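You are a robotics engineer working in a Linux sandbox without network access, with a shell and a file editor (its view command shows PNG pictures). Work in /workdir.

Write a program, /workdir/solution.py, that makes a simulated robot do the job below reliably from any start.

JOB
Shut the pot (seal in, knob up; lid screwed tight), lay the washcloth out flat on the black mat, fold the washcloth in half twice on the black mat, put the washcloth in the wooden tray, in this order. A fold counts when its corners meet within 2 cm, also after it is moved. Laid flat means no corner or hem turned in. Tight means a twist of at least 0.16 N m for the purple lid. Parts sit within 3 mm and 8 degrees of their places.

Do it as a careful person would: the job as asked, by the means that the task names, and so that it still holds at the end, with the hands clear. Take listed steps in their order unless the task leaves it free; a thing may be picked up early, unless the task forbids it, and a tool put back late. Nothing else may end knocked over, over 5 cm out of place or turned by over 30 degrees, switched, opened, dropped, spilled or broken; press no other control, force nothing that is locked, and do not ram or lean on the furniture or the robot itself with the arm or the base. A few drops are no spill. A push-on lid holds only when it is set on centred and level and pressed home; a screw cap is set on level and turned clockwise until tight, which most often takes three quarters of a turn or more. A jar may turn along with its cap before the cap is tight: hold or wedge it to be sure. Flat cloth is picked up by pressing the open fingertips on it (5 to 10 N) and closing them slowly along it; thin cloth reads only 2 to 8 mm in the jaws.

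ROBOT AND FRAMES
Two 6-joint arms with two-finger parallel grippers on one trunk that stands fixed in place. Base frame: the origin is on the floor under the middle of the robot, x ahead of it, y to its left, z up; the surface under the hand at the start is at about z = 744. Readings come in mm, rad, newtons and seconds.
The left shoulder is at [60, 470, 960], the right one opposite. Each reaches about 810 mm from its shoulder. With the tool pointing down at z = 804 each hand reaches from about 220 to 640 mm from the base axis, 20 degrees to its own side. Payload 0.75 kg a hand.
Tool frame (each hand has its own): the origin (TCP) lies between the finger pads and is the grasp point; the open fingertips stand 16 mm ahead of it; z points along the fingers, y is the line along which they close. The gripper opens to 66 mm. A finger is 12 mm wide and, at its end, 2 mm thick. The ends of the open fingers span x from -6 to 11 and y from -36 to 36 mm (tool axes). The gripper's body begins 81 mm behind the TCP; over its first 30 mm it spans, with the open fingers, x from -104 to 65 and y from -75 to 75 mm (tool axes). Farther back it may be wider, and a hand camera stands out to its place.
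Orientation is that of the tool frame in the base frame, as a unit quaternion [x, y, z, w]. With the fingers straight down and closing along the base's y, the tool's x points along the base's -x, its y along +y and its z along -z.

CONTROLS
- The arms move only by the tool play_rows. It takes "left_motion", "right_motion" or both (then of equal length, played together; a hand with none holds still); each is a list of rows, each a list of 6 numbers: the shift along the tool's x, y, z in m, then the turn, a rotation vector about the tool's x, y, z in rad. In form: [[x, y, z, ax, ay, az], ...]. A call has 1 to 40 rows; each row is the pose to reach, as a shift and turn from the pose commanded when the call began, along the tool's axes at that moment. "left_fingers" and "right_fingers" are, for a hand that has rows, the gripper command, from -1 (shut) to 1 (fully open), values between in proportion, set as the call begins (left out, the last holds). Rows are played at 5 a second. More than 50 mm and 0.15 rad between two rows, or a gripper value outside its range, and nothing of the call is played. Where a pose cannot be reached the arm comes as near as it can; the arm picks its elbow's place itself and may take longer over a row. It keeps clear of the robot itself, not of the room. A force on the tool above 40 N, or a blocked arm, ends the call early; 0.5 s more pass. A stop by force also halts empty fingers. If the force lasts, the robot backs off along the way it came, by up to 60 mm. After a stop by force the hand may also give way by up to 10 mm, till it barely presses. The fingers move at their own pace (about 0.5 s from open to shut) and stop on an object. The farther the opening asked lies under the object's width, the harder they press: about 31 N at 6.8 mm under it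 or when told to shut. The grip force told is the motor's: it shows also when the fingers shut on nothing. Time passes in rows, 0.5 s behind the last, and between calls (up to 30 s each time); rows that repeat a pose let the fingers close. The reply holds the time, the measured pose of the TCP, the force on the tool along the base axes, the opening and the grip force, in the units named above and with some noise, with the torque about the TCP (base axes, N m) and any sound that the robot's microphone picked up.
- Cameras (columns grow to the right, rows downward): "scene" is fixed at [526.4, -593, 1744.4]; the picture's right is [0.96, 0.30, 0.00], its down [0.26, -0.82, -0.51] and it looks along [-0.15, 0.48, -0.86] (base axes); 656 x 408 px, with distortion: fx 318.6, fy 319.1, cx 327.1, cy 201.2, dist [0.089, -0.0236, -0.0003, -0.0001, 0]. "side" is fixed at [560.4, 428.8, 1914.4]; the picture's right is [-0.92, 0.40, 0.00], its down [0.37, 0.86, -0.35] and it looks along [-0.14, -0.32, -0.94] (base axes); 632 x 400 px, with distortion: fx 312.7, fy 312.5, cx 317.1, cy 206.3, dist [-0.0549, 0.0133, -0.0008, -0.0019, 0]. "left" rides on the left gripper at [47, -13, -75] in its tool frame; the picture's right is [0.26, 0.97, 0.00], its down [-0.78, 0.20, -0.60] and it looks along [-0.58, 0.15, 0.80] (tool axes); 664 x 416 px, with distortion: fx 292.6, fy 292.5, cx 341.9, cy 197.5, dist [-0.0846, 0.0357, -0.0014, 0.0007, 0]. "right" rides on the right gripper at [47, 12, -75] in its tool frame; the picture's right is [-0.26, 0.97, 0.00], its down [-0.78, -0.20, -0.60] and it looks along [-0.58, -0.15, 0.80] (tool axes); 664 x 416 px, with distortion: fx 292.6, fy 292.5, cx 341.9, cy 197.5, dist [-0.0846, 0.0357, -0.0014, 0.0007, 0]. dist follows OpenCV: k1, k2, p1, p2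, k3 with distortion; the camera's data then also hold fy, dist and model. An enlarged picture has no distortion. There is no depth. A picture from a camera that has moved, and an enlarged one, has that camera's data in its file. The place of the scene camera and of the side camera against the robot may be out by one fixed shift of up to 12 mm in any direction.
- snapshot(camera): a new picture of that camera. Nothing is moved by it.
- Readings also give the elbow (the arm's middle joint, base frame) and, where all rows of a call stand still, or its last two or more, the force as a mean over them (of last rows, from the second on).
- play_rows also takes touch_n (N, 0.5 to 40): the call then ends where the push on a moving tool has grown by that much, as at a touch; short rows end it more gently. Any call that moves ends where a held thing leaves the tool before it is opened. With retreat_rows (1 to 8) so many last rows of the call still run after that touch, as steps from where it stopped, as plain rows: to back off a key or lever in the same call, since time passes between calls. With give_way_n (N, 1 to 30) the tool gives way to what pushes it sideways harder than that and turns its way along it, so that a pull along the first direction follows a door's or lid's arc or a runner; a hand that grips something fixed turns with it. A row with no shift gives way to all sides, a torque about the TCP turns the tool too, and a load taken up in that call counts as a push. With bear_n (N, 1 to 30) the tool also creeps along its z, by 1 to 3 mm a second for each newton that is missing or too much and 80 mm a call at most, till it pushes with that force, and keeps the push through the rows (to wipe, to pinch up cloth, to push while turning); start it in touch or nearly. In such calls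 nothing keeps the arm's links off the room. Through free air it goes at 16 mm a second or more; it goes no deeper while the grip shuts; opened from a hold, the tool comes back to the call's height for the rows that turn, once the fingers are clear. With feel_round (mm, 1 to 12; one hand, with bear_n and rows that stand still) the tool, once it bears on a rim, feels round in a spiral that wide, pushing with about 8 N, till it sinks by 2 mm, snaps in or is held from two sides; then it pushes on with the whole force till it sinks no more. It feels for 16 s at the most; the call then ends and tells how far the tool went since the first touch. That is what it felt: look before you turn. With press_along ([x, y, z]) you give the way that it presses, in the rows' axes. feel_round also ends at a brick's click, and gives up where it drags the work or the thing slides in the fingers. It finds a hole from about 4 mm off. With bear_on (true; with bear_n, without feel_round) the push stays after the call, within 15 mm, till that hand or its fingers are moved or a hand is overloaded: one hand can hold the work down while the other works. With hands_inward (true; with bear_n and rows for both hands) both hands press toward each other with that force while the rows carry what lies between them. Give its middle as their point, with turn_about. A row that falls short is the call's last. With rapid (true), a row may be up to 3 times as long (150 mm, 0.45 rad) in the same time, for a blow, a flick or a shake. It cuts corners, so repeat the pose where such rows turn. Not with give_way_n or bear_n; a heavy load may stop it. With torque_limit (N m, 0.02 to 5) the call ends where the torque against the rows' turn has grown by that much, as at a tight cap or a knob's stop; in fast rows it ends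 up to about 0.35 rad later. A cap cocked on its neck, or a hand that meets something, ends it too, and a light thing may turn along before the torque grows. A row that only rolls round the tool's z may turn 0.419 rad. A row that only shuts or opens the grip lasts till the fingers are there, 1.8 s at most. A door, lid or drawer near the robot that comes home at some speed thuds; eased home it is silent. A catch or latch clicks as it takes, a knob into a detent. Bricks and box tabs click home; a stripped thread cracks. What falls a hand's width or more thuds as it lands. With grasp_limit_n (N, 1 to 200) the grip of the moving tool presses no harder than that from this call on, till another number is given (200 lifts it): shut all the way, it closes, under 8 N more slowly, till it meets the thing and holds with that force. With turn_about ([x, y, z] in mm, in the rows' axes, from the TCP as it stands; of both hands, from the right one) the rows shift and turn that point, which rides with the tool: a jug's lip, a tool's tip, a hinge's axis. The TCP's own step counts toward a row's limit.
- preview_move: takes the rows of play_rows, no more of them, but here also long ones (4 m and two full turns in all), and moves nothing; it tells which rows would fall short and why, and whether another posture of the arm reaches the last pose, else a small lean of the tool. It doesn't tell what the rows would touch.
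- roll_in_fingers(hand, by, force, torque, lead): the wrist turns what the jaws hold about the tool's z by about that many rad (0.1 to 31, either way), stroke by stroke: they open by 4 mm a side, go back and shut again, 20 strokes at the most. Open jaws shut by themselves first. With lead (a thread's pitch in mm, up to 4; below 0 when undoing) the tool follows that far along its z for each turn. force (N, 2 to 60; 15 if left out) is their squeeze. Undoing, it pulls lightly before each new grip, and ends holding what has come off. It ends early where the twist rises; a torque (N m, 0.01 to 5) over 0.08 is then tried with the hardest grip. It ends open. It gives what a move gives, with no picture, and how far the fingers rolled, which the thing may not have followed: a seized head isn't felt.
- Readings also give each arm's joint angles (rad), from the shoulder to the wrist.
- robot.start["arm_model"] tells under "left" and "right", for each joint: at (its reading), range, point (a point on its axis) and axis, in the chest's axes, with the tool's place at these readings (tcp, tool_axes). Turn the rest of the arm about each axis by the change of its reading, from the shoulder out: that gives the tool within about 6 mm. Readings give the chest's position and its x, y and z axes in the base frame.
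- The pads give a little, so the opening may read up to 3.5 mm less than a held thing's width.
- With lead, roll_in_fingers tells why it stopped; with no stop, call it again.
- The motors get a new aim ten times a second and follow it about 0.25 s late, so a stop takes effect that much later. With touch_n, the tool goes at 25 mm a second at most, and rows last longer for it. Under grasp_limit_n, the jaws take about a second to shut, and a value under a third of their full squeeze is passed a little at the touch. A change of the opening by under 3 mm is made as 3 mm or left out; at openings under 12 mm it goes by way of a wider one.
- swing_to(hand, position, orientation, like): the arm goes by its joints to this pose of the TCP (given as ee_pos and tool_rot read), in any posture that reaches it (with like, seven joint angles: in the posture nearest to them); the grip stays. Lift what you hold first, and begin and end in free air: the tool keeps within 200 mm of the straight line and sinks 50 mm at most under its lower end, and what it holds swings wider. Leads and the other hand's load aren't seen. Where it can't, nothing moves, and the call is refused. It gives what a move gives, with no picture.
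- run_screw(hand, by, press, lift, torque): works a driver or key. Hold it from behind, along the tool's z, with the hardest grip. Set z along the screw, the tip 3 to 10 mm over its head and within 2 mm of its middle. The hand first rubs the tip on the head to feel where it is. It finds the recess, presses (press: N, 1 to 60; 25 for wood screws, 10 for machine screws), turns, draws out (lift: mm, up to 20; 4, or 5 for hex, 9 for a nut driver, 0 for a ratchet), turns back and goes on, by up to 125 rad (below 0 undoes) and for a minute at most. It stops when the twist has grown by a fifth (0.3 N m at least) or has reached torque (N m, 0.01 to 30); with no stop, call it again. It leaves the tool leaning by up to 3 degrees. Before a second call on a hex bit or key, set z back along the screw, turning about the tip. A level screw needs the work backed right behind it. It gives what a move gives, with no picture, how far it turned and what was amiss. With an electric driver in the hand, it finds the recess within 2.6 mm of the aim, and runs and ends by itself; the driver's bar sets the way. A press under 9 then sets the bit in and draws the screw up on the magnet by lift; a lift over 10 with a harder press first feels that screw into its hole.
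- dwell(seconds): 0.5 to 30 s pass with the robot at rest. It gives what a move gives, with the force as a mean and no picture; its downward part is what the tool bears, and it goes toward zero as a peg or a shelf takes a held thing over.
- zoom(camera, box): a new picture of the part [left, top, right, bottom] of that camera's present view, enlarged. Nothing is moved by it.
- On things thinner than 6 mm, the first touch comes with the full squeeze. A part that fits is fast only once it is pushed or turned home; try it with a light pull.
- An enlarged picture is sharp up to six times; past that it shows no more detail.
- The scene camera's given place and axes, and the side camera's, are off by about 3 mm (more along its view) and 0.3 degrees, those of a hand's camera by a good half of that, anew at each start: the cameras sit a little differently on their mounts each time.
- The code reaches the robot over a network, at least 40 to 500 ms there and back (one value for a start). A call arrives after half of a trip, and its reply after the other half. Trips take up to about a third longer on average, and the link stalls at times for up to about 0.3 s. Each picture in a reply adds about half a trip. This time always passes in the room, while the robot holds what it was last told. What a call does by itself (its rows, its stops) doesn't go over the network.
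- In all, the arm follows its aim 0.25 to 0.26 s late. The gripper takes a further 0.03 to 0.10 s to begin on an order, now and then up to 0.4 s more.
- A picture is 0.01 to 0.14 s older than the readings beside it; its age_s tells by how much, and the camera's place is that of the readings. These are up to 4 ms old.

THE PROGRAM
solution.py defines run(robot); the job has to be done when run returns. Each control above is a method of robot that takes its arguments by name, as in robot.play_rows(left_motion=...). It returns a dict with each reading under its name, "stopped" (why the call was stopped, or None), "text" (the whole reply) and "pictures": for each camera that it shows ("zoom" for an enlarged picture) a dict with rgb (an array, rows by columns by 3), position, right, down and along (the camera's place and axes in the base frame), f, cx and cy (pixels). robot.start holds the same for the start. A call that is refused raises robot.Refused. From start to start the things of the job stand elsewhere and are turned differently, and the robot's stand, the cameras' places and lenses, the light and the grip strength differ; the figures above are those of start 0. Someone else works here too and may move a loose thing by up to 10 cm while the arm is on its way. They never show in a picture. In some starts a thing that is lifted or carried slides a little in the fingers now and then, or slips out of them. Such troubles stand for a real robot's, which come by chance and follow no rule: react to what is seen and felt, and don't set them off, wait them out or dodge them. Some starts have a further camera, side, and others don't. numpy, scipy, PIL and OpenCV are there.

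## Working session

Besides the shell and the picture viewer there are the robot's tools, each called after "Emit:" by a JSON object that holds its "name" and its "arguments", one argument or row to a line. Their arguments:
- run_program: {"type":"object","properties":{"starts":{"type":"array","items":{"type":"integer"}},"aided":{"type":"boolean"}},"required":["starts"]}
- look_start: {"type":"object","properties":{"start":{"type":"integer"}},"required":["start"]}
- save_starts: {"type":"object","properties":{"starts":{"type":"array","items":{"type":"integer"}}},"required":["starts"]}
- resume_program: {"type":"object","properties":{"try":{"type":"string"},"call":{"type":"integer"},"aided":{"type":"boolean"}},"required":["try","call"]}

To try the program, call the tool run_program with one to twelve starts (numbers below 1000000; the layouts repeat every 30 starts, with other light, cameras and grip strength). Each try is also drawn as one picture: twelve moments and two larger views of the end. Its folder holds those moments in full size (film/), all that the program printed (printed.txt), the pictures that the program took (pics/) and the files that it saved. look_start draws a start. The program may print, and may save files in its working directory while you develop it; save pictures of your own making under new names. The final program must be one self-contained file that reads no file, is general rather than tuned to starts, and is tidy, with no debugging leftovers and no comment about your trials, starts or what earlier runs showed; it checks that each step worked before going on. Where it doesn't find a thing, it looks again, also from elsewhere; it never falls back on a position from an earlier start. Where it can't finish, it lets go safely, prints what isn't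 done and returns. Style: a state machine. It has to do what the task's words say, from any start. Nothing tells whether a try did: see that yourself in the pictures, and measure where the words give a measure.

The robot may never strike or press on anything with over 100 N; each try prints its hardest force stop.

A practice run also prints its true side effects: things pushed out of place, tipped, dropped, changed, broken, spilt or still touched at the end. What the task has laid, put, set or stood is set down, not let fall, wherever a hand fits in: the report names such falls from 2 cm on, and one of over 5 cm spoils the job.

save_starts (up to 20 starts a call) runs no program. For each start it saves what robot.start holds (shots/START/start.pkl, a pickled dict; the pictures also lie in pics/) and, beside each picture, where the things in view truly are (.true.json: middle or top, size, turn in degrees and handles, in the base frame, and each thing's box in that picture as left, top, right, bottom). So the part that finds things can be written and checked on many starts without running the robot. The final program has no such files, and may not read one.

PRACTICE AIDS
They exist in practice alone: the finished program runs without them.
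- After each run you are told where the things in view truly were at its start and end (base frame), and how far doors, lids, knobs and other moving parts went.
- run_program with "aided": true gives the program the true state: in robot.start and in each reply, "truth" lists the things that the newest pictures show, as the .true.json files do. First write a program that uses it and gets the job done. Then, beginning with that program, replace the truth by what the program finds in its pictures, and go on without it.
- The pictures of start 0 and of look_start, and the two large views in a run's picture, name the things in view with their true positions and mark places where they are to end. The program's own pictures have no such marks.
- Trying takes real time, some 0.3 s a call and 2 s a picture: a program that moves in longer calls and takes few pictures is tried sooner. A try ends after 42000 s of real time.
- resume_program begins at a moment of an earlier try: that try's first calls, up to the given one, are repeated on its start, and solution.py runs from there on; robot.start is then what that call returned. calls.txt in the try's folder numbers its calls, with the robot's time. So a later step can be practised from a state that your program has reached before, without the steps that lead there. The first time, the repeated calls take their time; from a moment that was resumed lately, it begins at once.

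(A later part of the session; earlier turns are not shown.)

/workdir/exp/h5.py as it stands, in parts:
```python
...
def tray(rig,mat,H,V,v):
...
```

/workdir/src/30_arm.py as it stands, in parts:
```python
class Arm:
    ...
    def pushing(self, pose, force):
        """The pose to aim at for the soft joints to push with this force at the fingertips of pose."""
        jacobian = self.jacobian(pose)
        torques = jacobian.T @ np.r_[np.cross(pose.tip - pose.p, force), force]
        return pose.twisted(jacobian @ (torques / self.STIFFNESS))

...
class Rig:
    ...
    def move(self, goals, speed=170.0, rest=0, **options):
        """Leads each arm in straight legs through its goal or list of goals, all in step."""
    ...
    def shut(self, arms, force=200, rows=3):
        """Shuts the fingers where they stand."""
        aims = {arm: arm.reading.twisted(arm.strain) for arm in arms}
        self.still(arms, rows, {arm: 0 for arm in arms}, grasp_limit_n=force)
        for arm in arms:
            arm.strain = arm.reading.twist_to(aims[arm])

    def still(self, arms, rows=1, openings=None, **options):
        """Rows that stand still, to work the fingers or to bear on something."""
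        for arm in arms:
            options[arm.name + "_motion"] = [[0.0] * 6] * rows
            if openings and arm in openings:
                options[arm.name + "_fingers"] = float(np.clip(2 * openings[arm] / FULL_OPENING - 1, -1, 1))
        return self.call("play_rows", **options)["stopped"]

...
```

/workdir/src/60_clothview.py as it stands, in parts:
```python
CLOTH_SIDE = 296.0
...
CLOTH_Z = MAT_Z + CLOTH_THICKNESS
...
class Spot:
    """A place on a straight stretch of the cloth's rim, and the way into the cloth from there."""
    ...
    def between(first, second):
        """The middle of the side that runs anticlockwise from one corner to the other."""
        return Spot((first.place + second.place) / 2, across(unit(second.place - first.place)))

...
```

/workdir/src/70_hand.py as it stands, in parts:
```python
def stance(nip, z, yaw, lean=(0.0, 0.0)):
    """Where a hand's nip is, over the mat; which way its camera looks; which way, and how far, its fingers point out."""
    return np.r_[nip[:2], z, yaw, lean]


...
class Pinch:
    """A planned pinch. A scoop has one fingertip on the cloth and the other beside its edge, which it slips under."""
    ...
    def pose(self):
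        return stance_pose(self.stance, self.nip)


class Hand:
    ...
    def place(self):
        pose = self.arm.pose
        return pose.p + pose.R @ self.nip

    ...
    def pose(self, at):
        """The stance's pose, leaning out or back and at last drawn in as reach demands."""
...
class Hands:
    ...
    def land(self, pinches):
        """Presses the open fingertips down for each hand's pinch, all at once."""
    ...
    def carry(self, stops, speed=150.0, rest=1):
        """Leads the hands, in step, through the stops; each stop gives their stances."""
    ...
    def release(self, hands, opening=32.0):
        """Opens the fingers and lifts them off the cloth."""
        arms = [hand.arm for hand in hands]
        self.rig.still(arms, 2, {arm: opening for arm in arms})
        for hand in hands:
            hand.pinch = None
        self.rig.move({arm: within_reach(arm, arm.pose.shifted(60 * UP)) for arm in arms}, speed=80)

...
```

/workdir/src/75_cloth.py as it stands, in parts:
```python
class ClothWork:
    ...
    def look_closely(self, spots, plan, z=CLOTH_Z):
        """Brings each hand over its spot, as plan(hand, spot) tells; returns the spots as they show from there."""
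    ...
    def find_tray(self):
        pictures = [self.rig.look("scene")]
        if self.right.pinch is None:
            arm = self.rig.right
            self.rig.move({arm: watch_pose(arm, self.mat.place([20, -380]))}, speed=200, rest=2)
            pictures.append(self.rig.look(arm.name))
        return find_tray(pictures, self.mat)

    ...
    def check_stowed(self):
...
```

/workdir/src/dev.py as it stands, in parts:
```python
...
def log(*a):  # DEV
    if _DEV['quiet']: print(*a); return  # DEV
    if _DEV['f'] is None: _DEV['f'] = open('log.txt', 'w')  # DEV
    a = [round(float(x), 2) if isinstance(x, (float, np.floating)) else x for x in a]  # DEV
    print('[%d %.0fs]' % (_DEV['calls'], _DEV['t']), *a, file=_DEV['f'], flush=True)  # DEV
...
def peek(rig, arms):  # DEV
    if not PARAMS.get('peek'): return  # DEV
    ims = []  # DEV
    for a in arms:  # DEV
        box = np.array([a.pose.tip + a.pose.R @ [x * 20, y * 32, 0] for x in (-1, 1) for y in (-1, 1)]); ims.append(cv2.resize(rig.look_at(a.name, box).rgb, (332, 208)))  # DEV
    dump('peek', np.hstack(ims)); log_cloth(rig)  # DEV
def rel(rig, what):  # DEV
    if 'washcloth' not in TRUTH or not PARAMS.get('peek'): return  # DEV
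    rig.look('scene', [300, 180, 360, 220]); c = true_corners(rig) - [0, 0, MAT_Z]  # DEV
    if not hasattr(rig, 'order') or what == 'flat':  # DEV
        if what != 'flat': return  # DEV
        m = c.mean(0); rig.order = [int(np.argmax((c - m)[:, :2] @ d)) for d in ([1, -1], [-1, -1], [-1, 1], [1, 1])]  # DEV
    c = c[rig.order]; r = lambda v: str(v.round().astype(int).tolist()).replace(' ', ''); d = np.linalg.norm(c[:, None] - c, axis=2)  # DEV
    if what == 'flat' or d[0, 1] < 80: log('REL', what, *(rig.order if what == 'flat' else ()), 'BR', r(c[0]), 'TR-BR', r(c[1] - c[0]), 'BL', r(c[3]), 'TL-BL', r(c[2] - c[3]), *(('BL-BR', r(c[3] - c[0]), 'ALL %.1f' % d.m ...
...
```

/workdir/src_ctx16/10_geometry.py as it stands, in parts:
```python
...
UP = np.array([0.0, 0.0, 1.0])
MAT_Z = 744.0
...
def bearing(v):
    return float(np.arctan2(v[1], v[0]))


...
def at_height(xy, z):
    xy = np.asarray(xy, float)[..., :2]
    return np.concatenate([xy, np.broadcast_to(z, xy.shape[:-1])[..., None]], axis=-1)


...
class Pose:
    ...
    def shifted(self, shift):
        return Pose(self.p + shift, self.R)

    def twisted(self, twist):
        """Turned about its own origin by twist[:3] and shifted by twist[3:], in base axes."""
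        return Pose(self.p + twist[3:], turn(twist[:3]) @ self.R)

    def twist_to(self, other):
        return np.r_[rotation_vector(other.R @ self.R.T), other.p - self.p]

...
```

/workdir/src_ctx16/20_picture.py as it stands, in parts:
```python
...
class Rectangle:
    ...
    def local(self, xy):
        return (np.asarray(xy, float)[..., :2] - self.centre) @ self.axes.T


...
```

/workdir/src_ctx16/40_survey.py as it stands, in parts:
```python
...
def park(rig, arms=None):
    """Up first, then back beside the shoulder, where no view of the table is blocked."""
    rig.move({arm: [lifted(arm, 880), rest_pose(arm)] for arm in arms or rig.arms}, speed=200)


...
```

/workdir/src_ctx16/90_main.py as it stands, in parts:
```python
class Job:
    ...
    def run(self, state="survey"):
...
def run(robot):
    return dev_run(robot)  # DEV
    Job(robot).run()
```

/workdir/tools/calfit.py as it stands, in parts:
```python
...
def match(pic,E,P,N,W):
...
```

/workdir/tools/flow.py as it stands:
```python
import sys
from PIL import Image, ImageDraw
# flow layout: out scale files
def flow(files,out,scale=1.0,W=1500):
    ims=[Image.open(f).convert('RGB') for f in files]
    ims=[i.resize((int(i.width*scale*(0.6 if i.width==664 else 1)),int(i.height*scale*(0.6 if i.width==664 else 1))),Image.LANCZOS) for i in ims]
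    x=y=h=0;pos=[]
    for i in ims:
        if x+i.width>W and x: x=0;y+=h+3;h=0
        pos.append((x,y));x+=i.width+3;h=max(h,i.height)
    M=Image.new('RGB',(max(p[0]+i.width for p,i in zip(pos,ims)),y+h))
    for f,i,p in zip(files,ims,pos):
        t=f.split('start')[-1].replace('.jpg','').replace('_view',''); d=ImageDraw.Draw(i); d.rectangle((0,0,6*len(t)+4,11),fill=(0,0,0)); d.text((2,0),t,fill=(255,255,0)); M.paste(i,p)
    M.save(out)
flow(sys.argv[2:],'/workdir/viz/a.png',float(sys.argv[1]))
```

Emit:
{"name": "run_program", "arguments": {
  "starts": [0,1,2,3,5,6,8,9,12,14,23,24],
  "aided": true
}}

```text
start 0: the program ran to its end; ended at 345 s after 214 calls; force stops 0; side effects: none; picture: runs/162_start0/film.png
truly, at the start (base frame, mm): body butter pot middle [329.0, 371.0, 766.0], turned -95.0 degrees; white seal middle [410.0, 619.0, 746.0], turned 43.0 degrees; purple lid middle [315.0, 464.0, 750.0], turned -130.0 degrees; washcloth middle [557.0, 480.0, 757.0], its own corners [[566.0, 472.0, 741.0], [602.0, 387.0, 741.0], [498.0, 544.0, 741.0], [534.0, 624.0, 746.0]], 30% lying open; black mat top [490.0, 50.0, 744.0], turned -90.0 degrees; cloth tray top [495.0, -363.0, 746.0], turned -90.0 degrees
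truly, at the end (base frame, mm): body butter pot middle [329.0, 371.0, 766.0], turned -95.0 degrees; white seal middle [410.0, 619.0, 746.0], turned 43.0 degrees; purple lid middle [315.0, 464.0, 750.0], turned -130.0 degrees; washcloth middle [452.0, -363.0, 750.0], its own corners [[519.0, -291.0, 748.0], [522.0, -300.0, 747.0], [523.0, -293.0, 754.0], [522.0, -290.0, 750.0]], 26% lying open; black mat top [490.0, 50.0, 744.0], turned -90.0 degrees; cloth tray top [495.0, -363.0, 746.0], turned -90.0 degrees; wooden tray middle [495.0, -363.0, 754.0], turned -90.0 degrees
Done.

start 1: the program ran to its end; ended at 406 s after 218 calls; force stops 1, the hardest at 73 N; side effects: washcloth is still touched; picture: runs/162_start1/film.png
truly, at the start (base frame, mm): body butter pot middle [445.0, 289.0, 766.0], turned -64.0 degrees; white seal middle [361.0, 307.0, 746.0], turned -175.0 degrees; purple lid middle [412.0, 507.0, 750.0], turned -92.0 degrees; washcloth middle [627.0, 368.0, 763.0], its own corners [[663.0, 378.0, 741.0], [699.0, 279.0, 749.0], [511.0, 372.0, 741.0], [567.0, 477.0, 741.0]], 26% lying open; black mat top [540.0, 0.0, 744.0], turned -90.0 degrees; cloth tray top [532.0, -413.0, 746.0], turned -75.0 degrees
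truly, at the end (base frame, mm): body butter pot middle [445.0, 289.0, 766.0], turned -64.0 degrees; white seal middle [361.0, 307.0, 746.0], turned -175.0 degrees; purple lid middle [412.0, 507.0, 750.0], turned -92.0 degrees; washcloth middle [419.0, -52.0, 746.0], its own corners [[488.0, -195.0, 757.0], [485.0, 95.0, 746.0], [487.0, 94.0, 745.0], [486.0, -201.0, 745.0]], 51% lying open; black mat top [540.0, 0.0, 744.0], turned -90.0 degrees; cloth tray top [532.0, -413.0, 746.0], turned -75.0 degrees
fold_twice: the hand did not get to the cloth

start 2: the program ran to its end; ended at 460 s after 268 calls; force stops 0; side effects: none; picture: runs/162_start2/film.png
truly, at the start (base frame, mm): body butter pot middle [317.0, 628.0, 766.0], turned -85.0 degrees; white seal middle [350.0, 352.0, 746.0], turned 7.0 degrees; purple lid middle [325.0, 471.0, 750.0], turned 90.0 degrees; washcloth middle [563.0, 427.0, 763.0], its own corners [[598.0, 436.0, 748.0], [598.0, 324.0, 752.0], [485.0, 411.0, 744.0], [493.0, 538.0, 746.0]], 24% lying open; black mat top [490.0, 50.0, 744.0], turned -90.0 degrees; cloth tray top [509.0, -322.0, 746.0], turned -94.0 degrees
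truly, at the end (base frame, mm): body butter pot middle [317.0, 628.0, 766.0], turned -85.0 degrees; white seal middle [350.0, 352.0, 746.0], turned 7.0 degrees; purple lid middle [325.0, 471.0, 750.0], turned 90.0 degrees; washcloth middle [453.0, -318.0, 750.0], its own corners [[518.0, -240.0, 749.0], [524.0, -256.0, 749.0], [526.0, -256.0, 752.0], [519.0, -240.0, 747.0]], 26% lying open; black mat top [490.0, 50.0, 744.0], turned -90.0 degrees; cloth tray top [509.0, -322.0, 746.0], turned -94.0 degrees; wooden tray middle [509.0, -322.0, 754.0], turned -94.0 degrees
trail: the fingers closed on nothing
Done.

start 3: the program ran to its end; ended at 270 s after 195 calls; force stops 0; side effects: none; picture: runs/162_start3/film.png
truly, at the start (base frame, mm): body butter pot middle [446.0, 355.0, 766.0], turned 69.0 degrees; white seal middle [415.0, 537.0, 746.0], turned -52.0 degrees; purple lid middle [506.0, 480.0, 751.0], turned 1.0 degrees; washcloth middle [615.0, 383.0, 757.0], its own corners [[627.0, 353.0, 745.0], [673.0, 286.0, 741.0], [544.0, 415.0, 745.0], [616.0, 527.0, 743.0]], 33% lying open; black mat top [590.0, 0.0, 744.0], turned -90.0 degrees; cloth tray top [541.0, -382.0, 746.0], turned -90.0 degrees
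truly, at the end (base frame, mm): body butter pot middle [446.0, 355.0, 766.0], turned 69.0 degrees; white seal middle [415.0, 537.0, 746.0], turned -52.0 degrees; purple lid middle [507.0, 480.0, 750.0], turned 3.0 degrees; washcloth middle [518.0, -375.0, 752.0], its own corners [[598.0, -309.0, 747.0], [589.0, -291.0, 751.0], [576.0, -306.0, 750.0], [574.0, -307.0, 752.0]], 27% lying open; black mat top [590.0, 0.0, 744.0], turned -90.0 degrees; cloth tray top [541.0, -382.0, 746.0], turned -90.0 degrees; wooden tray middle [541.0, -382.0, 754.0], turned -90.0 degrees
stow: the folds have come apart

start 5: the program ran to its end; ended at 583 s after 308 calls; force stops 0; side effects: washcloth is still touched; picture: runs/162_start5/film.png
truly, at the start (base frame, mm): body butter pot middle [383.0, 323.0, 766.0], turned -111.0 degrees; white seal middle [490.0, 378.0, 746.0], turned 61.0 degrees; purple lid middle [498.0, 569.0, 750.0], turned 11.0 degrees; washcloth middle [660.0, 394.0, 758.0], its own corners [[692.0, 398.0, 742.0], [716.0, 312.0, 741.0], [614.0, 452.0, 741.0], [624.0, 522.0, 741.0]], 30% lying open; black mat top [590.0, 50.0, 744.0], turned -90.0 degrees; cloth tray top [661.0, -351.0, 746.0], turned -107.0 degrees
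truly, at the end (base frame, mm): body butter pot middle [383.0, 323.0, 766.0], turned -111.0 degrees; white seal middle [490.0, 378.0, 746.0], turned 61.0 degrees; purple lid middle [498.0, 569.0, 750.0], turned 11.0 degrees; washcloth middle [570.0, 61.0, 756.0], its own corners [[532.0, -1.0, 745.0], [450.0, -73.0, 745.0], [520.0, 123.0, 746.0], [708.0, 125.0, 775.0]], 47% lying open; black mat top [590.0, 50.0, 744.0], turned -90.0 degrees; cloth tray top [661.0, -351.0, 746.0], turned -107.0 degrees

start 6: the program ran to its end; ended at 285 s after 256 calls; force stops 0; side effects: washcloth on the floor; picture: runs/162_start6/film.png
truly, at the start (base frame, mm): body butter pot middle [339.0, 287.0, 766.0], turned 37.0 degrees; white seal middle [325.0, 370.0, 746.0], turned 32.0 degrees; purple lid middle [331.0, 462.0, 750.0], turned 60.0 degrees; washcloth middle [572.0, 396.0, 761.0], its own corners [[605.0, 395.0, 743.0], [622.0, 312.0, 747.0], [533.0, 378.0, 741.0], [511.0, 536.0, 752.0]], 26% lying open; black mat top [490.0, 0.0, 744.0], turned -90.0 degrees; cloth tray top [465.0, -400.0, 746.0], turned -85.0 degrees
truly, at the end (base frame, mm): body butter pot middle [339.0, 287.0, 766.0], turned 37.0 degrees; white seal middle [325.0, 370.0, 746.0], turned 32.0 degrees; purple lid middle [331.0, 462.0, 750.0], turned 60.0 degrees; washcloth middle [242.0, 207.0, 18.0], its own corners [[358.0, 258.0, 7.0], [254.0, 188.0, 3.0], [214.0, 266.0, 6.0], [183.0, 161.0, 79.0]], 23% lying open; black mat top [490.0, 0.0, 744.0], turned -90.0 degrees; cloth tray top [465.0, -400.0, 746.0], turned -85.0 degrees; wooden tray middle [465.0, -400.0, 754.0], turned -85.0 degrees
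stretch: the right hand cannot carry the cloth there
find_cloth: the cloth was not found
find_cloth: the cloth was not found
find_cloth: the cloth was not found
find_cloth: the cloth was not found
find_cloth: the cloth was not found
find_cloth: the cloth was not found
find_cloth: the cloth was not found
find_cloth: the cloth was not found
find_cloth: the cloth was not found
find_cloth: the cloth was not found
find_cloth: the cloth was not found
find_cloth: the cloth was not found
find_cloth: the cloth was not found
find_cloth: the cloth was not found
find_cloth: the cloth was not found
find_cloth: the cloth was not found
find_cloth: the cloth was not found
find_cloth: the cloth was not found
find_cloth: the cloth was not found
Not done: lay the washcloth flat; fold the washcloth twice; put the washcloth in the tray

start 8: the program ran to its end; ended at 583 s after 338 calls; force stops 0; side effects: washcloth is still touched; picture: runs/162_start8/film.png
truly, at the start (base frame, mm): body butter pot middle [383.0, 267.0, 766.0], turned -100.0 degrees; white seal middle [280.0, 385.0, 746.0], turned -117.0 degrees; purple lid middle [347.0, 530.0, 750.0], turned -71.0 degrees; washcloth middle [474.0, 392.0, 758.0], its own corners [[512.0, 395.0, 743.0], [551.0, 297.0, 748.0], [422.0, 443.0, 741.0], [424.0, 530.0, 748.0]], 29% lying open; black mat top [440.0, 0.0, 744.0], turned -90.0 degrees; cloth tray top [482.0, -371.0, 746.0], turned -93.0 degrees
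truly, at the end (base frame, mm): body butter pot middle [383.0, 267.0, 766.0], turned -100.0 degrees; white seal middle [280.0, 385.0, 746.0], turned -117.0 degrees; purple lid middle [347.0, 530.0, 750.0], turned -71.0 degrees; washcloth middle [459.0, -32.0, 753.0], its own corners [[605.0, -121.0, 748.0], [404.0, 87.0, 746.0], [270.0, 7.0, 745.0], [495.0, -65.0, 745.0]], 49% lying open; black mat top [440.0, 0.0, 744.0], turned -90.0 degrees; cloth tray top [482.0, -371.0, 746.0], turned -93.0 degrees; wooden tray middle [482.0, -371.0, 754.0], turned -93.0 degrees
fold_once: the first fold is not neat
trail: the fingers closed on nothing
fold_once: the first fold is not neat
stretch: from close by the cloth does not look as it did

start 9: the program ran to its end; ended at 572 s after 278 calls; force stops 0; side effects: washcloth is still touched; picture: runs/162_start9/film.png
truly, at the start (base frame, mm): body butter pot middle [306.0, 319.0, 766.0], turned -93.0 degrees; white seal middle [394.0, 351.0, 746.0], turned 6.0 degrees; purple lid middle [368.0, 487.0, 750.0], turned 169.0 degrees; washcloth middle [550.0, 413.0, 762.0], its own corners [[563.0, 410.0, 741.0], [593.0, 322.0, 746.0], [496.0, 465.0, 741.0], [568.0, 547.0, 744.0]], 24% lying open; black mat top [490.0, 50.0, 744.0], turned -90.0 degrees; cloth tray top [534.0, -301.0, 746.0], turned -90.0 degrees
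truly, at the end (base frame, mm): body butter pot middle [306.0, 319.0, 766.0], turned -93.0 degrees; white seal middle [394.0, 351.0, 746.0], turned 6.0 degrees; purple lid middle [368.0, 487.0, 750.0], turned 169.0 degrees; washcloth middle [485.0, 1.0, 746.0], its own corners [[337.0, -141.0, 756.0], [340.0, 146.0, 746.0], [619.0, 128.0, 757.0], [607.0, -133.0, 760.0]], 96% lying open; black mat top [490.0, 50.0, 744.0], turned -90.0 degrees; cloth tray top [534.0, -301.0, 746.0], turned -90.0 degrees; wooden tray middle [534.0, -301.0, 754.0], turned -90.0 degrees
stretch: the cloth slipped or the hand was stopped
trail: from close by the cloth does not look as it did
stretch: no second corner trails

start 12: the program ran to its end; ended at 565 s after 345 calls; force stops 0; side effects: none; picture: runs/162_start12/film.png
truly, at the start (base frame, mm): body butter pot middle [391.0, 278.0, 766.0], turned 90.0 degrees; white seal middle [386.0, 436.0, 746.0], turned -82.0 degrees; purple lid middle [470.0, 508.0, 750.0], turned -61.0 degrees; washcloth middle [575.0, 326.0, 755.0], its own corners [[622.0, 331.0, 745.0], [620.0, 248.0, 741.0], [535.0, 310.0, 741.0], [547.0, 486.0, 742.0]], 36% lying open; black mat top [540.0, 0.0, 744.0], turned -90.0 degrees; cloth tray top [584.0, -380.0, 746.0], turned -85.0 degrees
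truly, at the end (base frame, mm): body butter pot middle [391.0, 278.0, 766.0], turned 90.0 degrees; white seal middle [386.0, 436.0, 746.0], turned -82.0 degrees; purple lid middle [470.0, 508.0, 750.0], turned -61.0 degrees; washcloth middle [538.0, -372.0, 750.0], its own corners [[589.0, -288.0, 751.0], [597.0, -285.0, 750.0], [599.0, -291.0, 747.0], [598.0, -316.0, 755.0]], 27% lying open; black mat top [540.0, 0.0, 744.0], turned -90.0 degrees; cloth tray top [584.0, -380.0, 746.0], turned -85.0 degrees; wooden tray middle [584.0, -380.0, 754.0], turned -85.0 degrees
Done.

start 14: the program ran to its end; ended at 355 s after 237 calls; force stops 0; side effects: none; picture: runs/162_start14/film.png
truly, at the start (base frame, mm): body butter pot middle [339.0, 327.0, 766.0], turned -68.0 degrees; white seal middle [357.0, 444.0, 746.0], turned 83.0 degrees; purple lid middle [335.0, 545.0, 750.0], turned -18.0 degrees; washcloth middle [546.0, 432.0, 762.0], its own corners [[562.0, 430.0, 741.0], [601.0, 344.0, 741.0], [467.0, 466.0, 741.0], [480.0, 557.0, 742.0]], 26% lying open; black mat top [490.0, 50.0, 744.0], turned -90.0 degrees; cloth tray top [463.0, -355.0, 746.0], turned -90.0 degrees; wooden tray middle [463.0, -355.0, 754.0], turned -90.0 degrees
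truly, at the end (base frame, mm): body butter pot middle [339.0, 327.0, 766.0], turned -68.0 degrees; white seal middle [357.0, 444.0, 746.0], turned 83.0 degrees; purple lid middle [335.0, 545.0, 750.0], turned -18.0 degrees; washcloth middle [420.0, -350.0, 751.0], its own corners [[509.0, -305.0, 749.0], [494.0, -289.0, 750.0], [472.0, -273.0, 761.0], [504.0, -294.0, 747.0]], 29% lying open; black mat top [490.0, 50.0, 744.0], turned -90.0 degrees; cloth tray top [463.0, -355.0, 746.0], turned -90.0 degrees; wooden tray middle [463.0, -355.0, 754.0], turned -90.0 degrees
stow: the folds have come apart

start 23: the program ran to its end; ended at 576 s after 307 calls; force stops 0; side effects: washcloth is still touched; picture: runs/162_start23/film.png
truly, at the start (base frame, mm): body butter pot middle [316.0, 413.0, 766.0], turned -118.0 degrees; white seal middle [238.0, 442.0, 746.0], turned -86.0 degrees; purple lid middle [277.0, 526.0, 750.0], turned -117.0 degrees; washcloth middle [508.0, 464.0, 760.0], its own corners [[530.0, 458.0, 741.0], [565.0, 387.0, 741.0], [420.0, 462.0, 742.0], [456.0, 606.0, 743.0]], 32% lying open; black mat top [440.0, 100.0, 744.0], turned -90.0 degrees; cloth tray top [457.0, -309.0, 746.0], turned -98.0 degrees; wooden tray middle [457.0, -309.0, 754.0], turned -98.0 degrees
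truly, at the end (base frame, mm): body butter pot middle [316.0, 413.0, 766.0], turned -118.0 degrees; white seal middle [238.0, 442.0, 746.0], turned -86.0 degrees; purple lid middle [277.0, 526.0, 750.0], turned -117.0 degrees; washcloth middle [475.0, 122.0, 755.0], its own corners [[441.0, 100.0, 745.0], [364.0, -12.0, 753.0], [396.0, 95.0, 745.0], [618.0, 240.0, 755.0]], 45% lying open; black mat top [440.0, 100.0, 744.0], turned -90.0 degrees; cloth tray top [457.0, -309.0, 746.0], turned -98.0 degrees; wooden tray middle [457.0, -309.0, 754.0], turned -98.0 degrees
trail: the hand did not get to the cloth
stretch: the cloth is out of reach

start 24: the program ran to its end; ended at 412 s after 272 calls; force stops 0; side effects: none; picture: runs/162_start24/film.png
truly, at the start (base frame, mm): body butter pot middle [332.0, 393.0, 766.0], turned -32.0 degrees; white seal middle [302.0, 480.0, 746.0], turned 97.0 degrees; purple lid middle [416.0, 602.0, 750.0], turned 58.0 degrees; washcloth middle [567.0, 470.0, 764.0], its own corners [[575.0, 477.0, 741.0], [606.0, 374.0, 748.0], [503.0, 510.0, 741.0], [573.0, 600.0, 745.0]], 23% lying open; black mat top [490.0, 100.0, 744.0], turned -90.0 degrees; cloth tray top [522.0, -302.0, 746.0], turned -96.0 degrees
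truly, at the end (base frame, mm): body butter pot middle [332.0, 393.0, 766.0], turned -32.0 degrees; white seal middle [302.0, 480.0, 746.0], turned 97.0 degrees; purple lid middle [416.0, 602.0, 750.0], turned 58.0 degrees; washcloth middle [468.0, -288.0, 750.0], its own corners [[541.0, -219.0, 755.0], [542.0, -229.0, 748.0], [540.0, -218.0, 747.0], [539.0, -220.0, 749.0]], 26% lying open; black mat top [490.0, 100.0, 744.0], turned -90.0 degrees; cloth tray top [522.0, -302.0, 746.0], turned -96.0 degrees; wooden tray middle [522.0, -302.0, 754.0], turned -96.0 degrees
Done.
```

```bash
cd /workdir; python3 tools/summ.py 162
```

```text
162_start0 t@27 L300 s@42 EMPTY@51 lay@73 [o0.99 g3] lay@92 [o1.0 g3] 
   F1@103 l4.3 r2.7 [p7 g6] F2@128 r2.3 l2.3 [A20 g4] [A20 g4] stow@184 r6.2 [A10 g4] END steps 4 345s
162_start1 t@27 L286 s@42 lay@65 [o0.79 g4] t@77 L358 s@92 lay@115 [o0.85 g7] t@126 L344 s@141 EMPTY@163 lay@172 [o0.99 g4] 
   F1@184 l3.1 r2.6 [p13 g5] F2@209 STOP@217( the force on the tool pa) !the_hand_did_not_get_to_th@217 HALT fold_twice 406s
162_start12 t@27 L350 s@42 EMPTY@64 lay@73 [o0.99 g11] lay@92 [o1.0 g11] lay@111 [o1.0 g10] lay@130 [o1.0 g11] lay@149 [o1.0 g10] t@160 L346 s@175 EMPTY@197 lay@206 [o1.0 g4] 
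   F1@218 l5.3 r7.7 [p9 g5] F2@243 r2.2 l2.4 [A11 g4] [A10 g5] stow@299 EMPTY@309 EMPTY@317 r2.2 [A31 g6] END steps 4 565s
162_start14 t@27 L236 t@52 L266 t@77 R346 s@92 lay@115 [o0.98 g4] 
   F1@126 l2.7 r2.9 [p4 g7] F2@151 r1.9 l2.4 [A35 g3] [A35 g3] stow@207 r2.1 [A50 g6] !the_folds_have_come_apart@236 HALT stow 353s
162_start2 t@27 EMPTY@34 EMPTY@42 EMPTY@50 !the_fingers_closed_on_noth@53 t@61 L324 s@76 EMPTY@85 lay@107 [o0.98 g10] lay@127 [o1.0 g11] lay@146 [o1.0 g8] 
   F1@157 l3.4 r3.1 [p4 g3] F2@182 r1.9 l2.4 [A14 g7] [A11 g8] stow@238 r4.3 [A18 g9] END steps 4 460s
162_start23 t@27 L352 s@42 EMPTY@64 lay@73 [o1.0 g10] lay@92 [o1.0 g12] lay@111 [o1.0 g10] lay@130 [o0.99 g11] lay@149 [o0.99 g10] t@160 R346 s@175 EMPTY@184 EMPTY@205 lay@214 [o0.56 g25] t@225 OOR@230 !the_hand_did_not_get_to_th@230 OOR@233 OOR@235 t@239 R342 s@254 EMPTY@263 !the_cloth_is_out_of_reach@281 t@292 L388 s@307 HALT stretch 576s
162_start24 t@27 L234 t@52 L252 t@77 R306 s@92 EMPTY@114 lay@123 [o1.0 g9] lay@142 [o1.0 g5] 
   F1@153 l5.0 r2.5 [p7 g6] F2@178 EMPTY@187 r2.2 l2.5 [A19 g6] [A18 g7] stow@242 r4.0 [A12 g2] END steps 4 412s
162_start3 t@27 L334 s@42 EMPTY@64 lay@73 [o0.99 g4] 
   F1@84 l8.1 r6.1 [p3 g4] F2@109 r2.3 l2.6 [A28 g6] [A28 g6] stow@165 r2.0 [A25 g6] !the_folds_have_come_apart@194 HALT stow 268s
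162_start5 t@27 L284 t@52 R318 s@67 EMPTY@76 lay@98 [o0.85 g25] t@110 R344 s@125 EMPTY@134 lay@156 [o0.71 g25] t@167 R338 s@182 lay@205 [o0.97 g14] lay@225 [o0.98 g10] lay@244 [o1.0 g12] lay@263 [o1.0 g12] lay@282 [o1.0 g12] t@293 L356 s@308 HALT stretch 583s
162_start6 t@27 L302 s@42 EMPTY@51 !the_right_hand_cannot_carr@61 OOR@67 OOR@71 !the_cloth_was_not_found@74 OOR@77 OOR@81 !the_cloth_was_not_found@84 OOR@87 OOR@91 !the_cloth_was_not_found@94 OOR@97 OOR@101 !the_cloth_was_not_found@104 OOR@107 OOR@111 !the_cloth_was_not_found@114 OOR@117 OOR@121 !the_cloth_was_not_found@124 OOR@127 OOR@131 !the_cloth_was_not_found@134 OOR@137 OOR@141 !the_cloth_was_not_found@144 OOR@147 OOR@151 !the_cloth_was_not_found@154 OOR@157 OOR@161 !the_cloth_was_not_found@164 OOR@167 OOR@171 !the_cloth_was_not_found@174 OOR@177 OOR@181 !the_cloth_was_not_found@184 OOR@187 OOR@191 !the_cloth_was_not_found@194 OOR@197 OOR@201 !the_cloth_was_not_found@204 OOR@207 OOR@211 !the_cloth_was_not_found@214 OOR@217 OOR@221 !the_cloth_was_not_found@224 OOR@227 OOR@231 !the_cloth_was_not_found@234 OOR@237 OOR@241 !the_cloth_was_not_found@244 OOR@247 OOR@251 !the_cloth_was_not_found@254 OOR@256 END steps 1 285s
162_start8 t@27 L292 s@42 EMPTY@51 lay@73 [o1.0 g5] 
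   F1@84 l4.1 r2.6 [p5 g4] !the_first_fold_is_not_neat@109 t@118 R226 t@143 EMPTY@150 EMPTY@158 EMPTY@166 !the_fingers_closed_on_noth@169 t@178 L302 s@193 lay@216 [o1.0 g6] 
   F1@228 l6.7 r3.0 [p4 g5] !the_first_fold_is_not_neat@253 t@262 L300 s@277 EMPTY@286 EMPTY@307 !from_close_by_the_cloth_do@312 t@323 R314 s@338 HALT stretch 583s
162_start9 t@27 L336 s@42 lay@65 [o0.55 g14] t@77 L344 s@92 STOP@103( the held thing left the ) !the_cloth_slipped_or_the_h@103 t@115 !from_close_by_the_cloth_do@119 t@128 L266 t@153 L326 s@168 !no_second_corner_trails@185 t@196 R282 t@221 L362 s@236 lay@259 [o0.99 g14] lay@278 HALT lay 571s
```

```bash
cd /workdir && G='REL \(flat\|fold1\|pinched\|tail\|fold2\|ironed\|clamped\|stowed\)\|TAIL\|neat ' W=150 ./lg 162_start0 162_start2/ 162_start3 162_start12 162_start14 162_start24 | sed 's/^\[[0-9]* [0-9]*s\] //'
```

```text
== runs/162_start0/
REL flat 1 0 3 2 BR [628,-138,5] TR-BR [-291,0,1] BL [637,152,4] TL-BL [-296,1,-1]
REL fold1 BR [458,-150,7] TR-BR [0,-4,-6] BL [467,144,6] TL-BL [-5,-1,-5]
REL pinched BR [456,-139,7] TR-BR [1,-7,-6] BL [451,138,32] TL-BL [2,-1,-7]
REL tail BR [445,67,1] TR-BR [-7,10,7] BL [459,-24,130] TL-BL [3,0,-7]
TAIL off plan [-13.6  11.4] turn [3.4 5.5] notch [-3.1  2.1] at [437.4  77.7]
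REL fold2 BR [440,68,1] TR-BR [-13,15,1] BL [431,80,9] TL-BL [0,-2,-5] BL-BR [-9,12,8] ALL 19.9 xy 19.8
REL ironed BR [440,68,1] TR-BR [-13,15,0] BL [431,81,9] TL-BL [1,-3,-6] BL-BR [-9,13,8] ALL 19.8 xy 19.8
  neat True True
REL clamped BR [440,68,1] TR-BR [-12,15,1] BL [434,76,9] TL-BL [-2,2,-6] BL-BR [-6,8,8] ALL 19.2 xy 19.2
REL stowed BR [512,-301,3] TR-BR [-3,9,1] BL [513,-294,10] TL-BL [-1,3,-4] BL-BR [1,7,7] ALL 10.4 xy 10.0
== runs/162_start2/film/
== runs/162_start2/pics/
== runs/162_start3/
REL flat 0 1 2 3 BR [712,-137,1] TR-BR [-297,-6,4] BL [704,156,1] TL-BL [-295,-8,3]
REL fold1 BR [542,-196,2] TR-BR [-1,0,-1] BL [539,98,3] TL-BL [-1,2,-2]
REL pinched BR [541,-189,2] TR-BR [-1,-1,-1] BL [529,94,27] TL-BL [1,0,-4]
REL tail BR [560,77,2] TR-BR [-12,9,4] BL [541,-14,111] TL-BL [3,-2,-3]
TAIL off plan [-3.9 13. ] turn [20.9 18.2] notch [-28.7  -8.1] at [530.8  81.6]
REL fold2 BR [560,77,1] TR-BR [-12,12,4] BL [533,79,6] TL-BL [1,-2,-2] BL-BR [-27,2,5] ALL 27.5 xy 27.1
REL ironed BR [560,77,1] TR-BR [-14,14,3] BL [533,80,6] TL-BL [1,-1,-2] BL-BR [-27,3,5] ALL 27.6 xy 27.2
  neat True True
REL clamped BR [560,77,1] TR-BR [-13,14,3] BL [538,72,6] TL-BL [-1,2,-2] BL-BR [-22,-5,5] ALL 23.4 xy 23.2
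REL stowed BR [597,-301,3] TR-BR [-9,18,4] BL [573,-299,8] TL-BL [2,1,-2] BL-BR [-24,2,5] ALL 24.6 xy 24.1
== runs/162_start12/
REL flat 2 1 0 3 BR [647,-138,5] TR-BR [-294,-3,2] BL [649,149,3] TL-BL [-295,1,4]
REL fold1 BR [474,-192,10] TR-BR [0,-1,-9] BL [484,99,7] TL-BL [-3,4,-6]
REL pinched BR [472,-180,9] TR-BR [2,-2,-8] BL [470,97,27] TL-BL [1,2,-2]
REL tail BR [484,77,1] TR-BR [-1,3,5] BL [488,-21,122] TL-BL [1,3,-3]
TAIL off plan [4.9 9.4] turn [-0.3  1.2] notch [-1.7  0.8] at [481.6  80.4]
REL fold2 BR [484,77,1] TR-BR [-4,9,2] BL [480,78,11] TL-BL [-3,3,-7] BL-BR [-4,1,10] ALL 11.3 xy 9.8
REL ironed BR [484,77,1] TR-BR [-4,9,2] BL [480,79,10] TL-BL [-2,3,-6] BL-BR [-4,2,9] ALL 10.0 xy 9.8
  neat True True
REL clamped BR [485,75,1] TR-BR [-4,8,3] BL [484,49,9] TL-BL [-8,28,-5] BL-BR [-1,-26,8] ALL 34.5 xy 34.1
REL stowed BR [590,-283,3] TR-BR [-2,6,3] BL [589,-308,11] TL-BL [-9,28,-4] BL-BR [-1,-25,8] ALL 31.4 xy 31.0
== runs/162_start14/
REL flat 1 2 3 0 BR [633,-146,1] TR-BR [-294,1,8] BL [631,145,3] TL-BL [-295,2,4]
REL fold1 BR [462,-159,1] TR-BR [-4,-2,0] BL [462,136,4] TL-BL [-1,0,-3]
REL pinched BR [460,-149,1] TR-BR [-4,-3,0] BL [449,130,31] TL-BL [3,1,-5]
REL tail BR [457,69,7] TR-BR [-10,3,8] BL [464,-24,127] TL-BL [2,2,-6]
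TAIL off plan [-0.8  2.4] turn [-0.6 -0.5] notch [-11.9   9.2] at [452.   72.2]
REL fold2 BR [457,70,1] TR-BR [-31,9,13] BL [453,76,8] TL-BL [1,-1,-6] BL-BR [-4,6,7] ALL 34.8 xy 32.3
REL ironed BR [457,70,1] TR-BR [-31,9,13] BL [453,77,7] TL-BL [1,-2,-6] BL-BR [-4,7,6] ALL 34.8 xy 32.3
  neat True True
REL clamped BR [457,70,3] TR-BR [-28,7,11] BL [471,58,3] TL-BL [-4,7,-2] BL-BR [14,-12,0] ALL 47.4 xy 46.1
REL stowed BR [501,-297,6] TR-BR [-22,16,11] BL [516,-313,5] TL-BL [-5,11,-2] BL-BR [15,-16,-1] ALL 50.4 xy 48.9
== runs/162_start24/
REL flat 1 2 3 0 BR [631,-93,1] TR-BR [-298,0,2] BL [633,199,1] TL-BL [-295,0,5]
REL fold1 BR [462,-100,2] TR-BR [-3,-6,-1] BL [464,193,3] TL-BL [-5,-3,-2]
REL pinched BR [460,-92,2] TR-BR [-3,-5,-1] BL [447,187,31] TL-BL [-2,-2,-7]
REL tail BR [435,67,9] TR-BR [-10,15,-4] BL [462,-10,133] TL-BL [-1,-2,-7]
TAIL off plan [-27.1  -3.4] turn [3.7 6. ] notch [-12.9  13.5] at [428.   75.2]
REL fold2 BR [435,71,3] TR-BR [-12,14,-2] BL [424,78,9] TL-BL [-2,-2,-5] BL-BR [-11,7,6] ALL 18.5 xy 18.4
REL ironed BR [435,71,3] TR-BR [-12,13,-2] BL [423,79,8] TL-BL [-1,-2,-4] BL-BR [-12,8,5] ALL 17.8 xy 17.7
  neat True True
REL clamped BR [435,71,3] TR-BR [-12,14,-2] BL [427,76,7] TL-BL [-5,1,-3] BL-BR [-8,5,4] ALL 18.5 xy 18.4
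REL stowed BR [532,-229,4] TR-BR [-2,11,-1] BL [531,-219,11] TL-BL [-2,-1,-6] BL-BR [-1,10,7] ALL 12.2 xy 11.2grep: runs/162_start2/film//log.txt: No such file or directory
grep: runs/162_start2/pics//log.txt: No such file or directory
```

```bash
cd /workdir && for s in 0 2 3 12 14 24; do echo "== $s"; awk '/STATE stow/{f=1} f' runs/162_start$s/log.txt | grep 'landed\|shut\|close look\|REL clam\|cloth \[' | cut -c1-170| head -12; done; python3 - <<'E'
import glob,re,subprocess
fs=[]
for s in [0,2,3,12,14,24]:
    d='runs/162_start%d'%s
    n=[int(re.match(r'\[(\d+)',l).group(1)) for l in open(d+'/log.txt') if 'STATE stow' in l][0]
    fs+=[f for f in sorted(glob.glob(d+'/d*.jpg')) if int(f.split('/')[-1][1:4])>=n and ('peek' in f or 'view' in f)][:-1]
subprocess.run(['python3','tools/flow.py','1.0']+fs)
E
```

```text
== 0
[191 314s]   close look right [416.9 -80.6] [-0.3  0.8] err [ -23.2 -148.1]
[193 319s]   landed right [415.2 -75.6   2.8] off [1.1 2.1 0.9] yaw 19.26 lean [-3.4  9.7] roll 9.66 [-10.9 -13.2  17.3]
[194 321s]   shut right 6.2 moved [3.2 8.6 4.7] roll 10.44 [-1.9 -5.  14.9]
[195 321s] cloth [[428, 83, 2], [440, 68, 1], [434, 76, 9], [432, 78, 3]] open 0.26 top 23.0 pairs 13 all 19
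[196 321s] REL clamped BR [440,68,1] TR-BR [-12,15,1] BL [434,76,9] TL-BL [-2,2,-6] BL-BR [-6,8,8] ALL 19.2 xy 19.2
[205 337s] cloth [[509, -292, 4], [512, -301, 3], [513, -294, 10], [512, -291, 6]] open 0.26 top 20.0 pairs 10 all 10
== 2
[245 427s]   close look right [427.3 -77.6] [ 0.3 -1.4] err [ -34.6 -151.6]
[247 432s]   landed right [426.8 -74.6   2.8] off [2.5 2.7 2. ] yaw 10.78 lean [-1.9 10.1] roll 9.26 [-10.9 -13.1  16. ]
[248 434s]   shut right 4.3 moved [9.1 5.9 3.1] roll 9.94 [-2.2 -6.2 10.4]
[249 434s] cloth [[461, 75, 2], [469, 64, 4], [471, 64, 6], [464, 74, 1]] open 0.26 top 30.0 pairs 3 all 15
[250 434s] REL clamped BR [464,74,1] TR-BR [-3,1,1] BL [471,64,6] TL-BL [-2,0,-2] BL-BR [7,-10,5] ALL 15.4 xy 14.9
[259 451s] cloth [[521, -237, 5], [527, -253, 5], [529, -253, 8], [522, -237, 3]] open 0.26 top 22.0 pairs 4 all 18
== 3
[172 246s]   close look right [513.2 -64.6] [ 1.  -8.2] err [ -20.1 -151.4]
[174 250s]   landed right [513.7 -68.3   2.8] off [1.  2.9 3.1] yaw 7.22 lean [-1.3 10.2] roll 9.69 [-15.6 -15.4  19.8]
[175 251s]   shut right 2.0 moved [2.8 4.2 2.8] roll 9.98 [-10.9 -11.7  16.2]
[176 251s] cloth [[560, 77, 1], [547, 91, 4], [537, 74, 4], [538, 72, 6]] open 0.26 top 42.0 pairs 19 all 23
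[177 251s] REL clamped BR [560,77,1] TR-BR [-13,14,3] BL [538,72,6] TL-BL [-1,2,-2] BL-BR [-22,-5,5] ALL 23.4 xy 23.2
[186 266s] cloth [[597, -301, 3], [588, -283, 7], [575, -298, 6], [573, -299, 8]] open 0.27 top 35.0 pairs 21 all 25
== 12
[306 514s]   close look right [450.  -77.8] [ 0.5 -2.3] err [ -33.1 -157.1]
[308 518s]   landed right [449.6 -75.7   2.8] off [1.9 1.4 1.1] yaw 13.16 lean [-2.3 10. ] roll 9.62 [ -9.7 -12.8  16.1]
[309 520s]   shut right 0.0 moved [2.  6.9 2. ] roll 9.98 [-3.9 -6.3 12.7]
[310 520s] cloth [[478, 81, 4], [481, 85, 3], [484, 77, 1], [483, 73, 10]] open 0.27 top 21.0 pairs 10 all 14
[314 525s]   close look right [450.6 -80.1] [ 0.1 -0.4] err [ -32.1 -153.5]
[316 530s]   landed right [449.6 -76.1   2.8] off [2.1 1.1 0.9] yaw 13.16 lean [-2.3 10. ] roll 9.57 [ -8.2 -10.2  13.4]
[317 531s]   shut right 0.0 moved [2.2 5.4 1.7] roll 9.83 [-3.5 -5.7 10.6]
[318 531s] cloth [[479, 81, 5], [481, 85, 3], [484, 77, 1], [487, 70, 10]] open 0.27 top 22.0 pairs 12 all 18
[322 536s] cloth [[476, 76, 4], [481, 83, 4], [485, 75, 1], [480, 55, 9]] open 0.27 top 24.0 pairs 22 all 28
[322 536s]   close look right [450.7 -80.5] [ 0.7 -2.9] err [ -28.4 -138.4]
[324 541s]   landed right [450.3 -79.    2.8] off [1.  1.8 1. ] yaw 13.16 lean [-2.3 10. ] roll 9.72 [-13.1 -13.2  17.5]
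[325 542s]   shut right 2.2 moved [4.1 3.6 0.4] roll 9.67 [ -8.2 -10.4  12.8]
== 14
[214 332s]   close look right [420.5 -79.4] [ 0.4 -1.6] err [ -35.6 -150.8]
[216 336s]   landed right [419.9 -76.6   2.8] off [-0.5  3.4  0.6] yaw 13.18 lean [-2.4 10. ] roll 9.36 [-12.  -16.   18.1]
[217 337s]   shut right 2.1 moved [3.5 8.  0.3] roll 9.93 [-4.2 -7.1 11.4]
[218 337s] cloth [[471, 58, 3], [457, 70, 3], [429, 77, 14], [467, 65, 1]] open 0.26 top 39.0 pairs 31 all 47
[219 337s] REL clamped BR [457,70,3] TR-BR [-28,7,11] BL [471,58,3] TL-BL [-4,7,-2] BL-BR [14,-12,0] ALL 47.4 xy 46.1
[228 352s] cloth [[516, -313, 5], [501, -297, 6], [479, -281, 17], [511, -302, 3]] open 0.29 top 25.0 pairs 29 all 50
== 24
[249 387s]   close look right [410.7 -82.1] [ 0.4 -1.2] err [ -24.  -154.4]
[251 391s]   landed right [409.6 -79.    2.8] off [2.3 2.5 0.9] yaw 20.87 lean [-3.7  9.6] roll 9.72 [-5.5 -9.8 15.4]
[252 392s]   shut right 4.0 moved [6.9 7.8 5.7] roll 10.13 [-1.  -4.9 14.3]
[253 392s] cloth [[427, 76, 7], [435, 71, 3], [423, 85, 1], [422, 77, 4]] open 0.26 top 26.0 pairs 10 all 19
[254 392s] REL clamped BR [435,71,3] TR-BR [-12,14,-2] BL [427,76,7] TL-BL [-5,1,-3] BL-BR [-8,5,4] ALL 18.5 xy 18.4
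[263 407s] cloth [[531, -219, 11], [532, -229, 4], [530, -218, 3], [529, -220, 5]] open 0.26 top 22.0 pairs 11 all 12
```

View /workdir/viz/a.png

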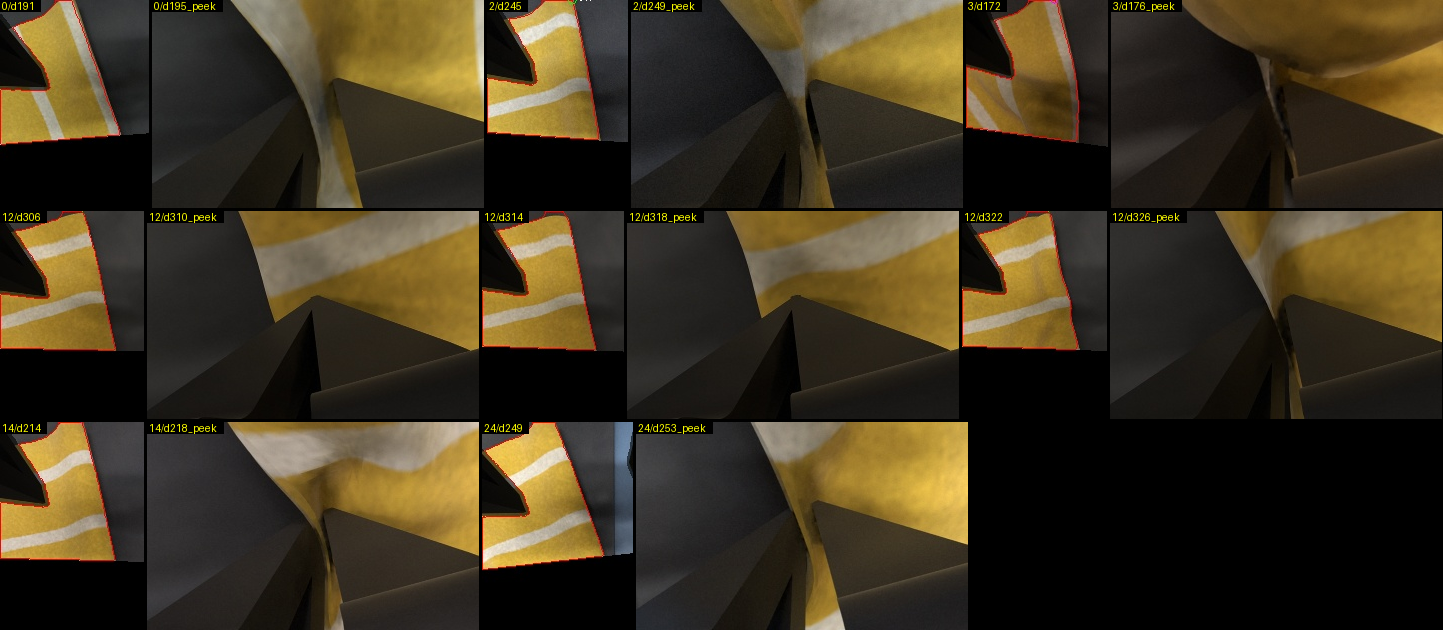

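```bash
cd /workdir
cat > exp/s6.py <<'E'
F.update(gaps=(36,26,17,11), cd=28, h=5.0, cp=5, lead=0.0, drag=1)
def experiment(job):
    self = job.cloth; rig = job.rig
    hand, hands, sheet = self.right, self.hands, self.sheet; arm = hand.arm
    rel(rig, 'start')
    park(self.rig, [self.rig.left])
    self.tray = self.find_tray()
    def plan(hand, spot, gap=None):
        gap = gap or F['gaps'][0]
        at = stance(spot.place + (F['cd'] - gap / 2) * spot.inward, 0.5 + F['h'] / 2, bearing(spot.inward) - np.pi / 2, np.arctan(F['h'] / gap) * spot.inward)
        p = Pinch(at, np.hypot(gap, F['h']), spot.inward); p.PRESS = F['cp']
        return p
    spot = self.look_closely({hand: Spot.between(sheet.near_right, sheet.far_right)}, plan, CLOTH_Z + 3)[hand]
    p = plan(hand, spot); hands.land({hand: p}); hand.pinch, hand.nip = p, p.nip
    log('  landed', hand.place - p.stance[:3] - MAT_Z * UP, hand.arm.force); peek(rig, [arm])
    for gap in F['gaps'][1:]:
        p = plan(hand, spot, gap); last = gap == F['gaps'][-1]
        rig.move({arm: arm.pushing(p.pose.shifted(at_height(spot.inward * (F['lead'] + 3 * last), 0)), -p.PRESS * UP)}, speed=30, rest=1, touching=True)
        aim = arm.reading.twisted(arm.strain)
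        rig.still([arm], 2, {arm: p.opening}, grasp_limit_n=200); arm.strain = arm.reading.twist_to(aim)
        log('  closed', arm.opening, hand.place - p.stance[:3] - MAT_Z * UP, arm.force); peek(rig, [arm])
    rig.shut([arm], 30); log('  shut', arm.opening, hand.place - p.stance[:3] - MAT_Z * UP, arm.force); peek(rig, [arm]); rel(rig, 'closed')
    hand.stance = first = np.r_[hand.place - MAT_Z * UP, p.stance[3:]]
    if not F['drag']: return
    hands.carry([{hand: first + np.r_[-distance * spot.inward, z, 0, 0, 0]} for distance, z in ((5, 10), (50, 20))], 80)
    rel(self.rig, "dragged")
    end = self.tray.place([np.clip(self.tray.local(first[:2])[0], -45, 45), F['cd'] - CLOTH_SIDE / 4 - 4])
    def at(back, z): return {hand: stance(end + back * self.tray.axes[1], z, self.tray.yaw, 0.3 * self.tray.axes[1])}
    hands.carry([at(210, 45), at(110, 45), at(35, 35), at(0, F['sz'])], 90, rest=2)
    rel(self.rig, "in tray")
    hands.release([hand], F['so'])
    try: self.check_stowed()
    except Trouble as t: log('TROUBLE', t); rel(rig, 'end')
E
echo "['163', dict(), dict(cd=19,gaps=(27,18,11)), dict(), dict(cd=19,gaps=(27,18,11))]" > queue.txt; ./mk 'skip_pot=1,peek=1,checkpoints=1,queue=1' exp/s6.py; grep stow runs/162_start1[24]/ck.idx | cut -c1-60
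```

```text
runs/162_start12/ck.idx:('300_stow', 503.2, [318.5, 159.6, 1
runs/162_start14/ck.idx:('208_stow', 321.9, [296.6, 143.8, 1
```

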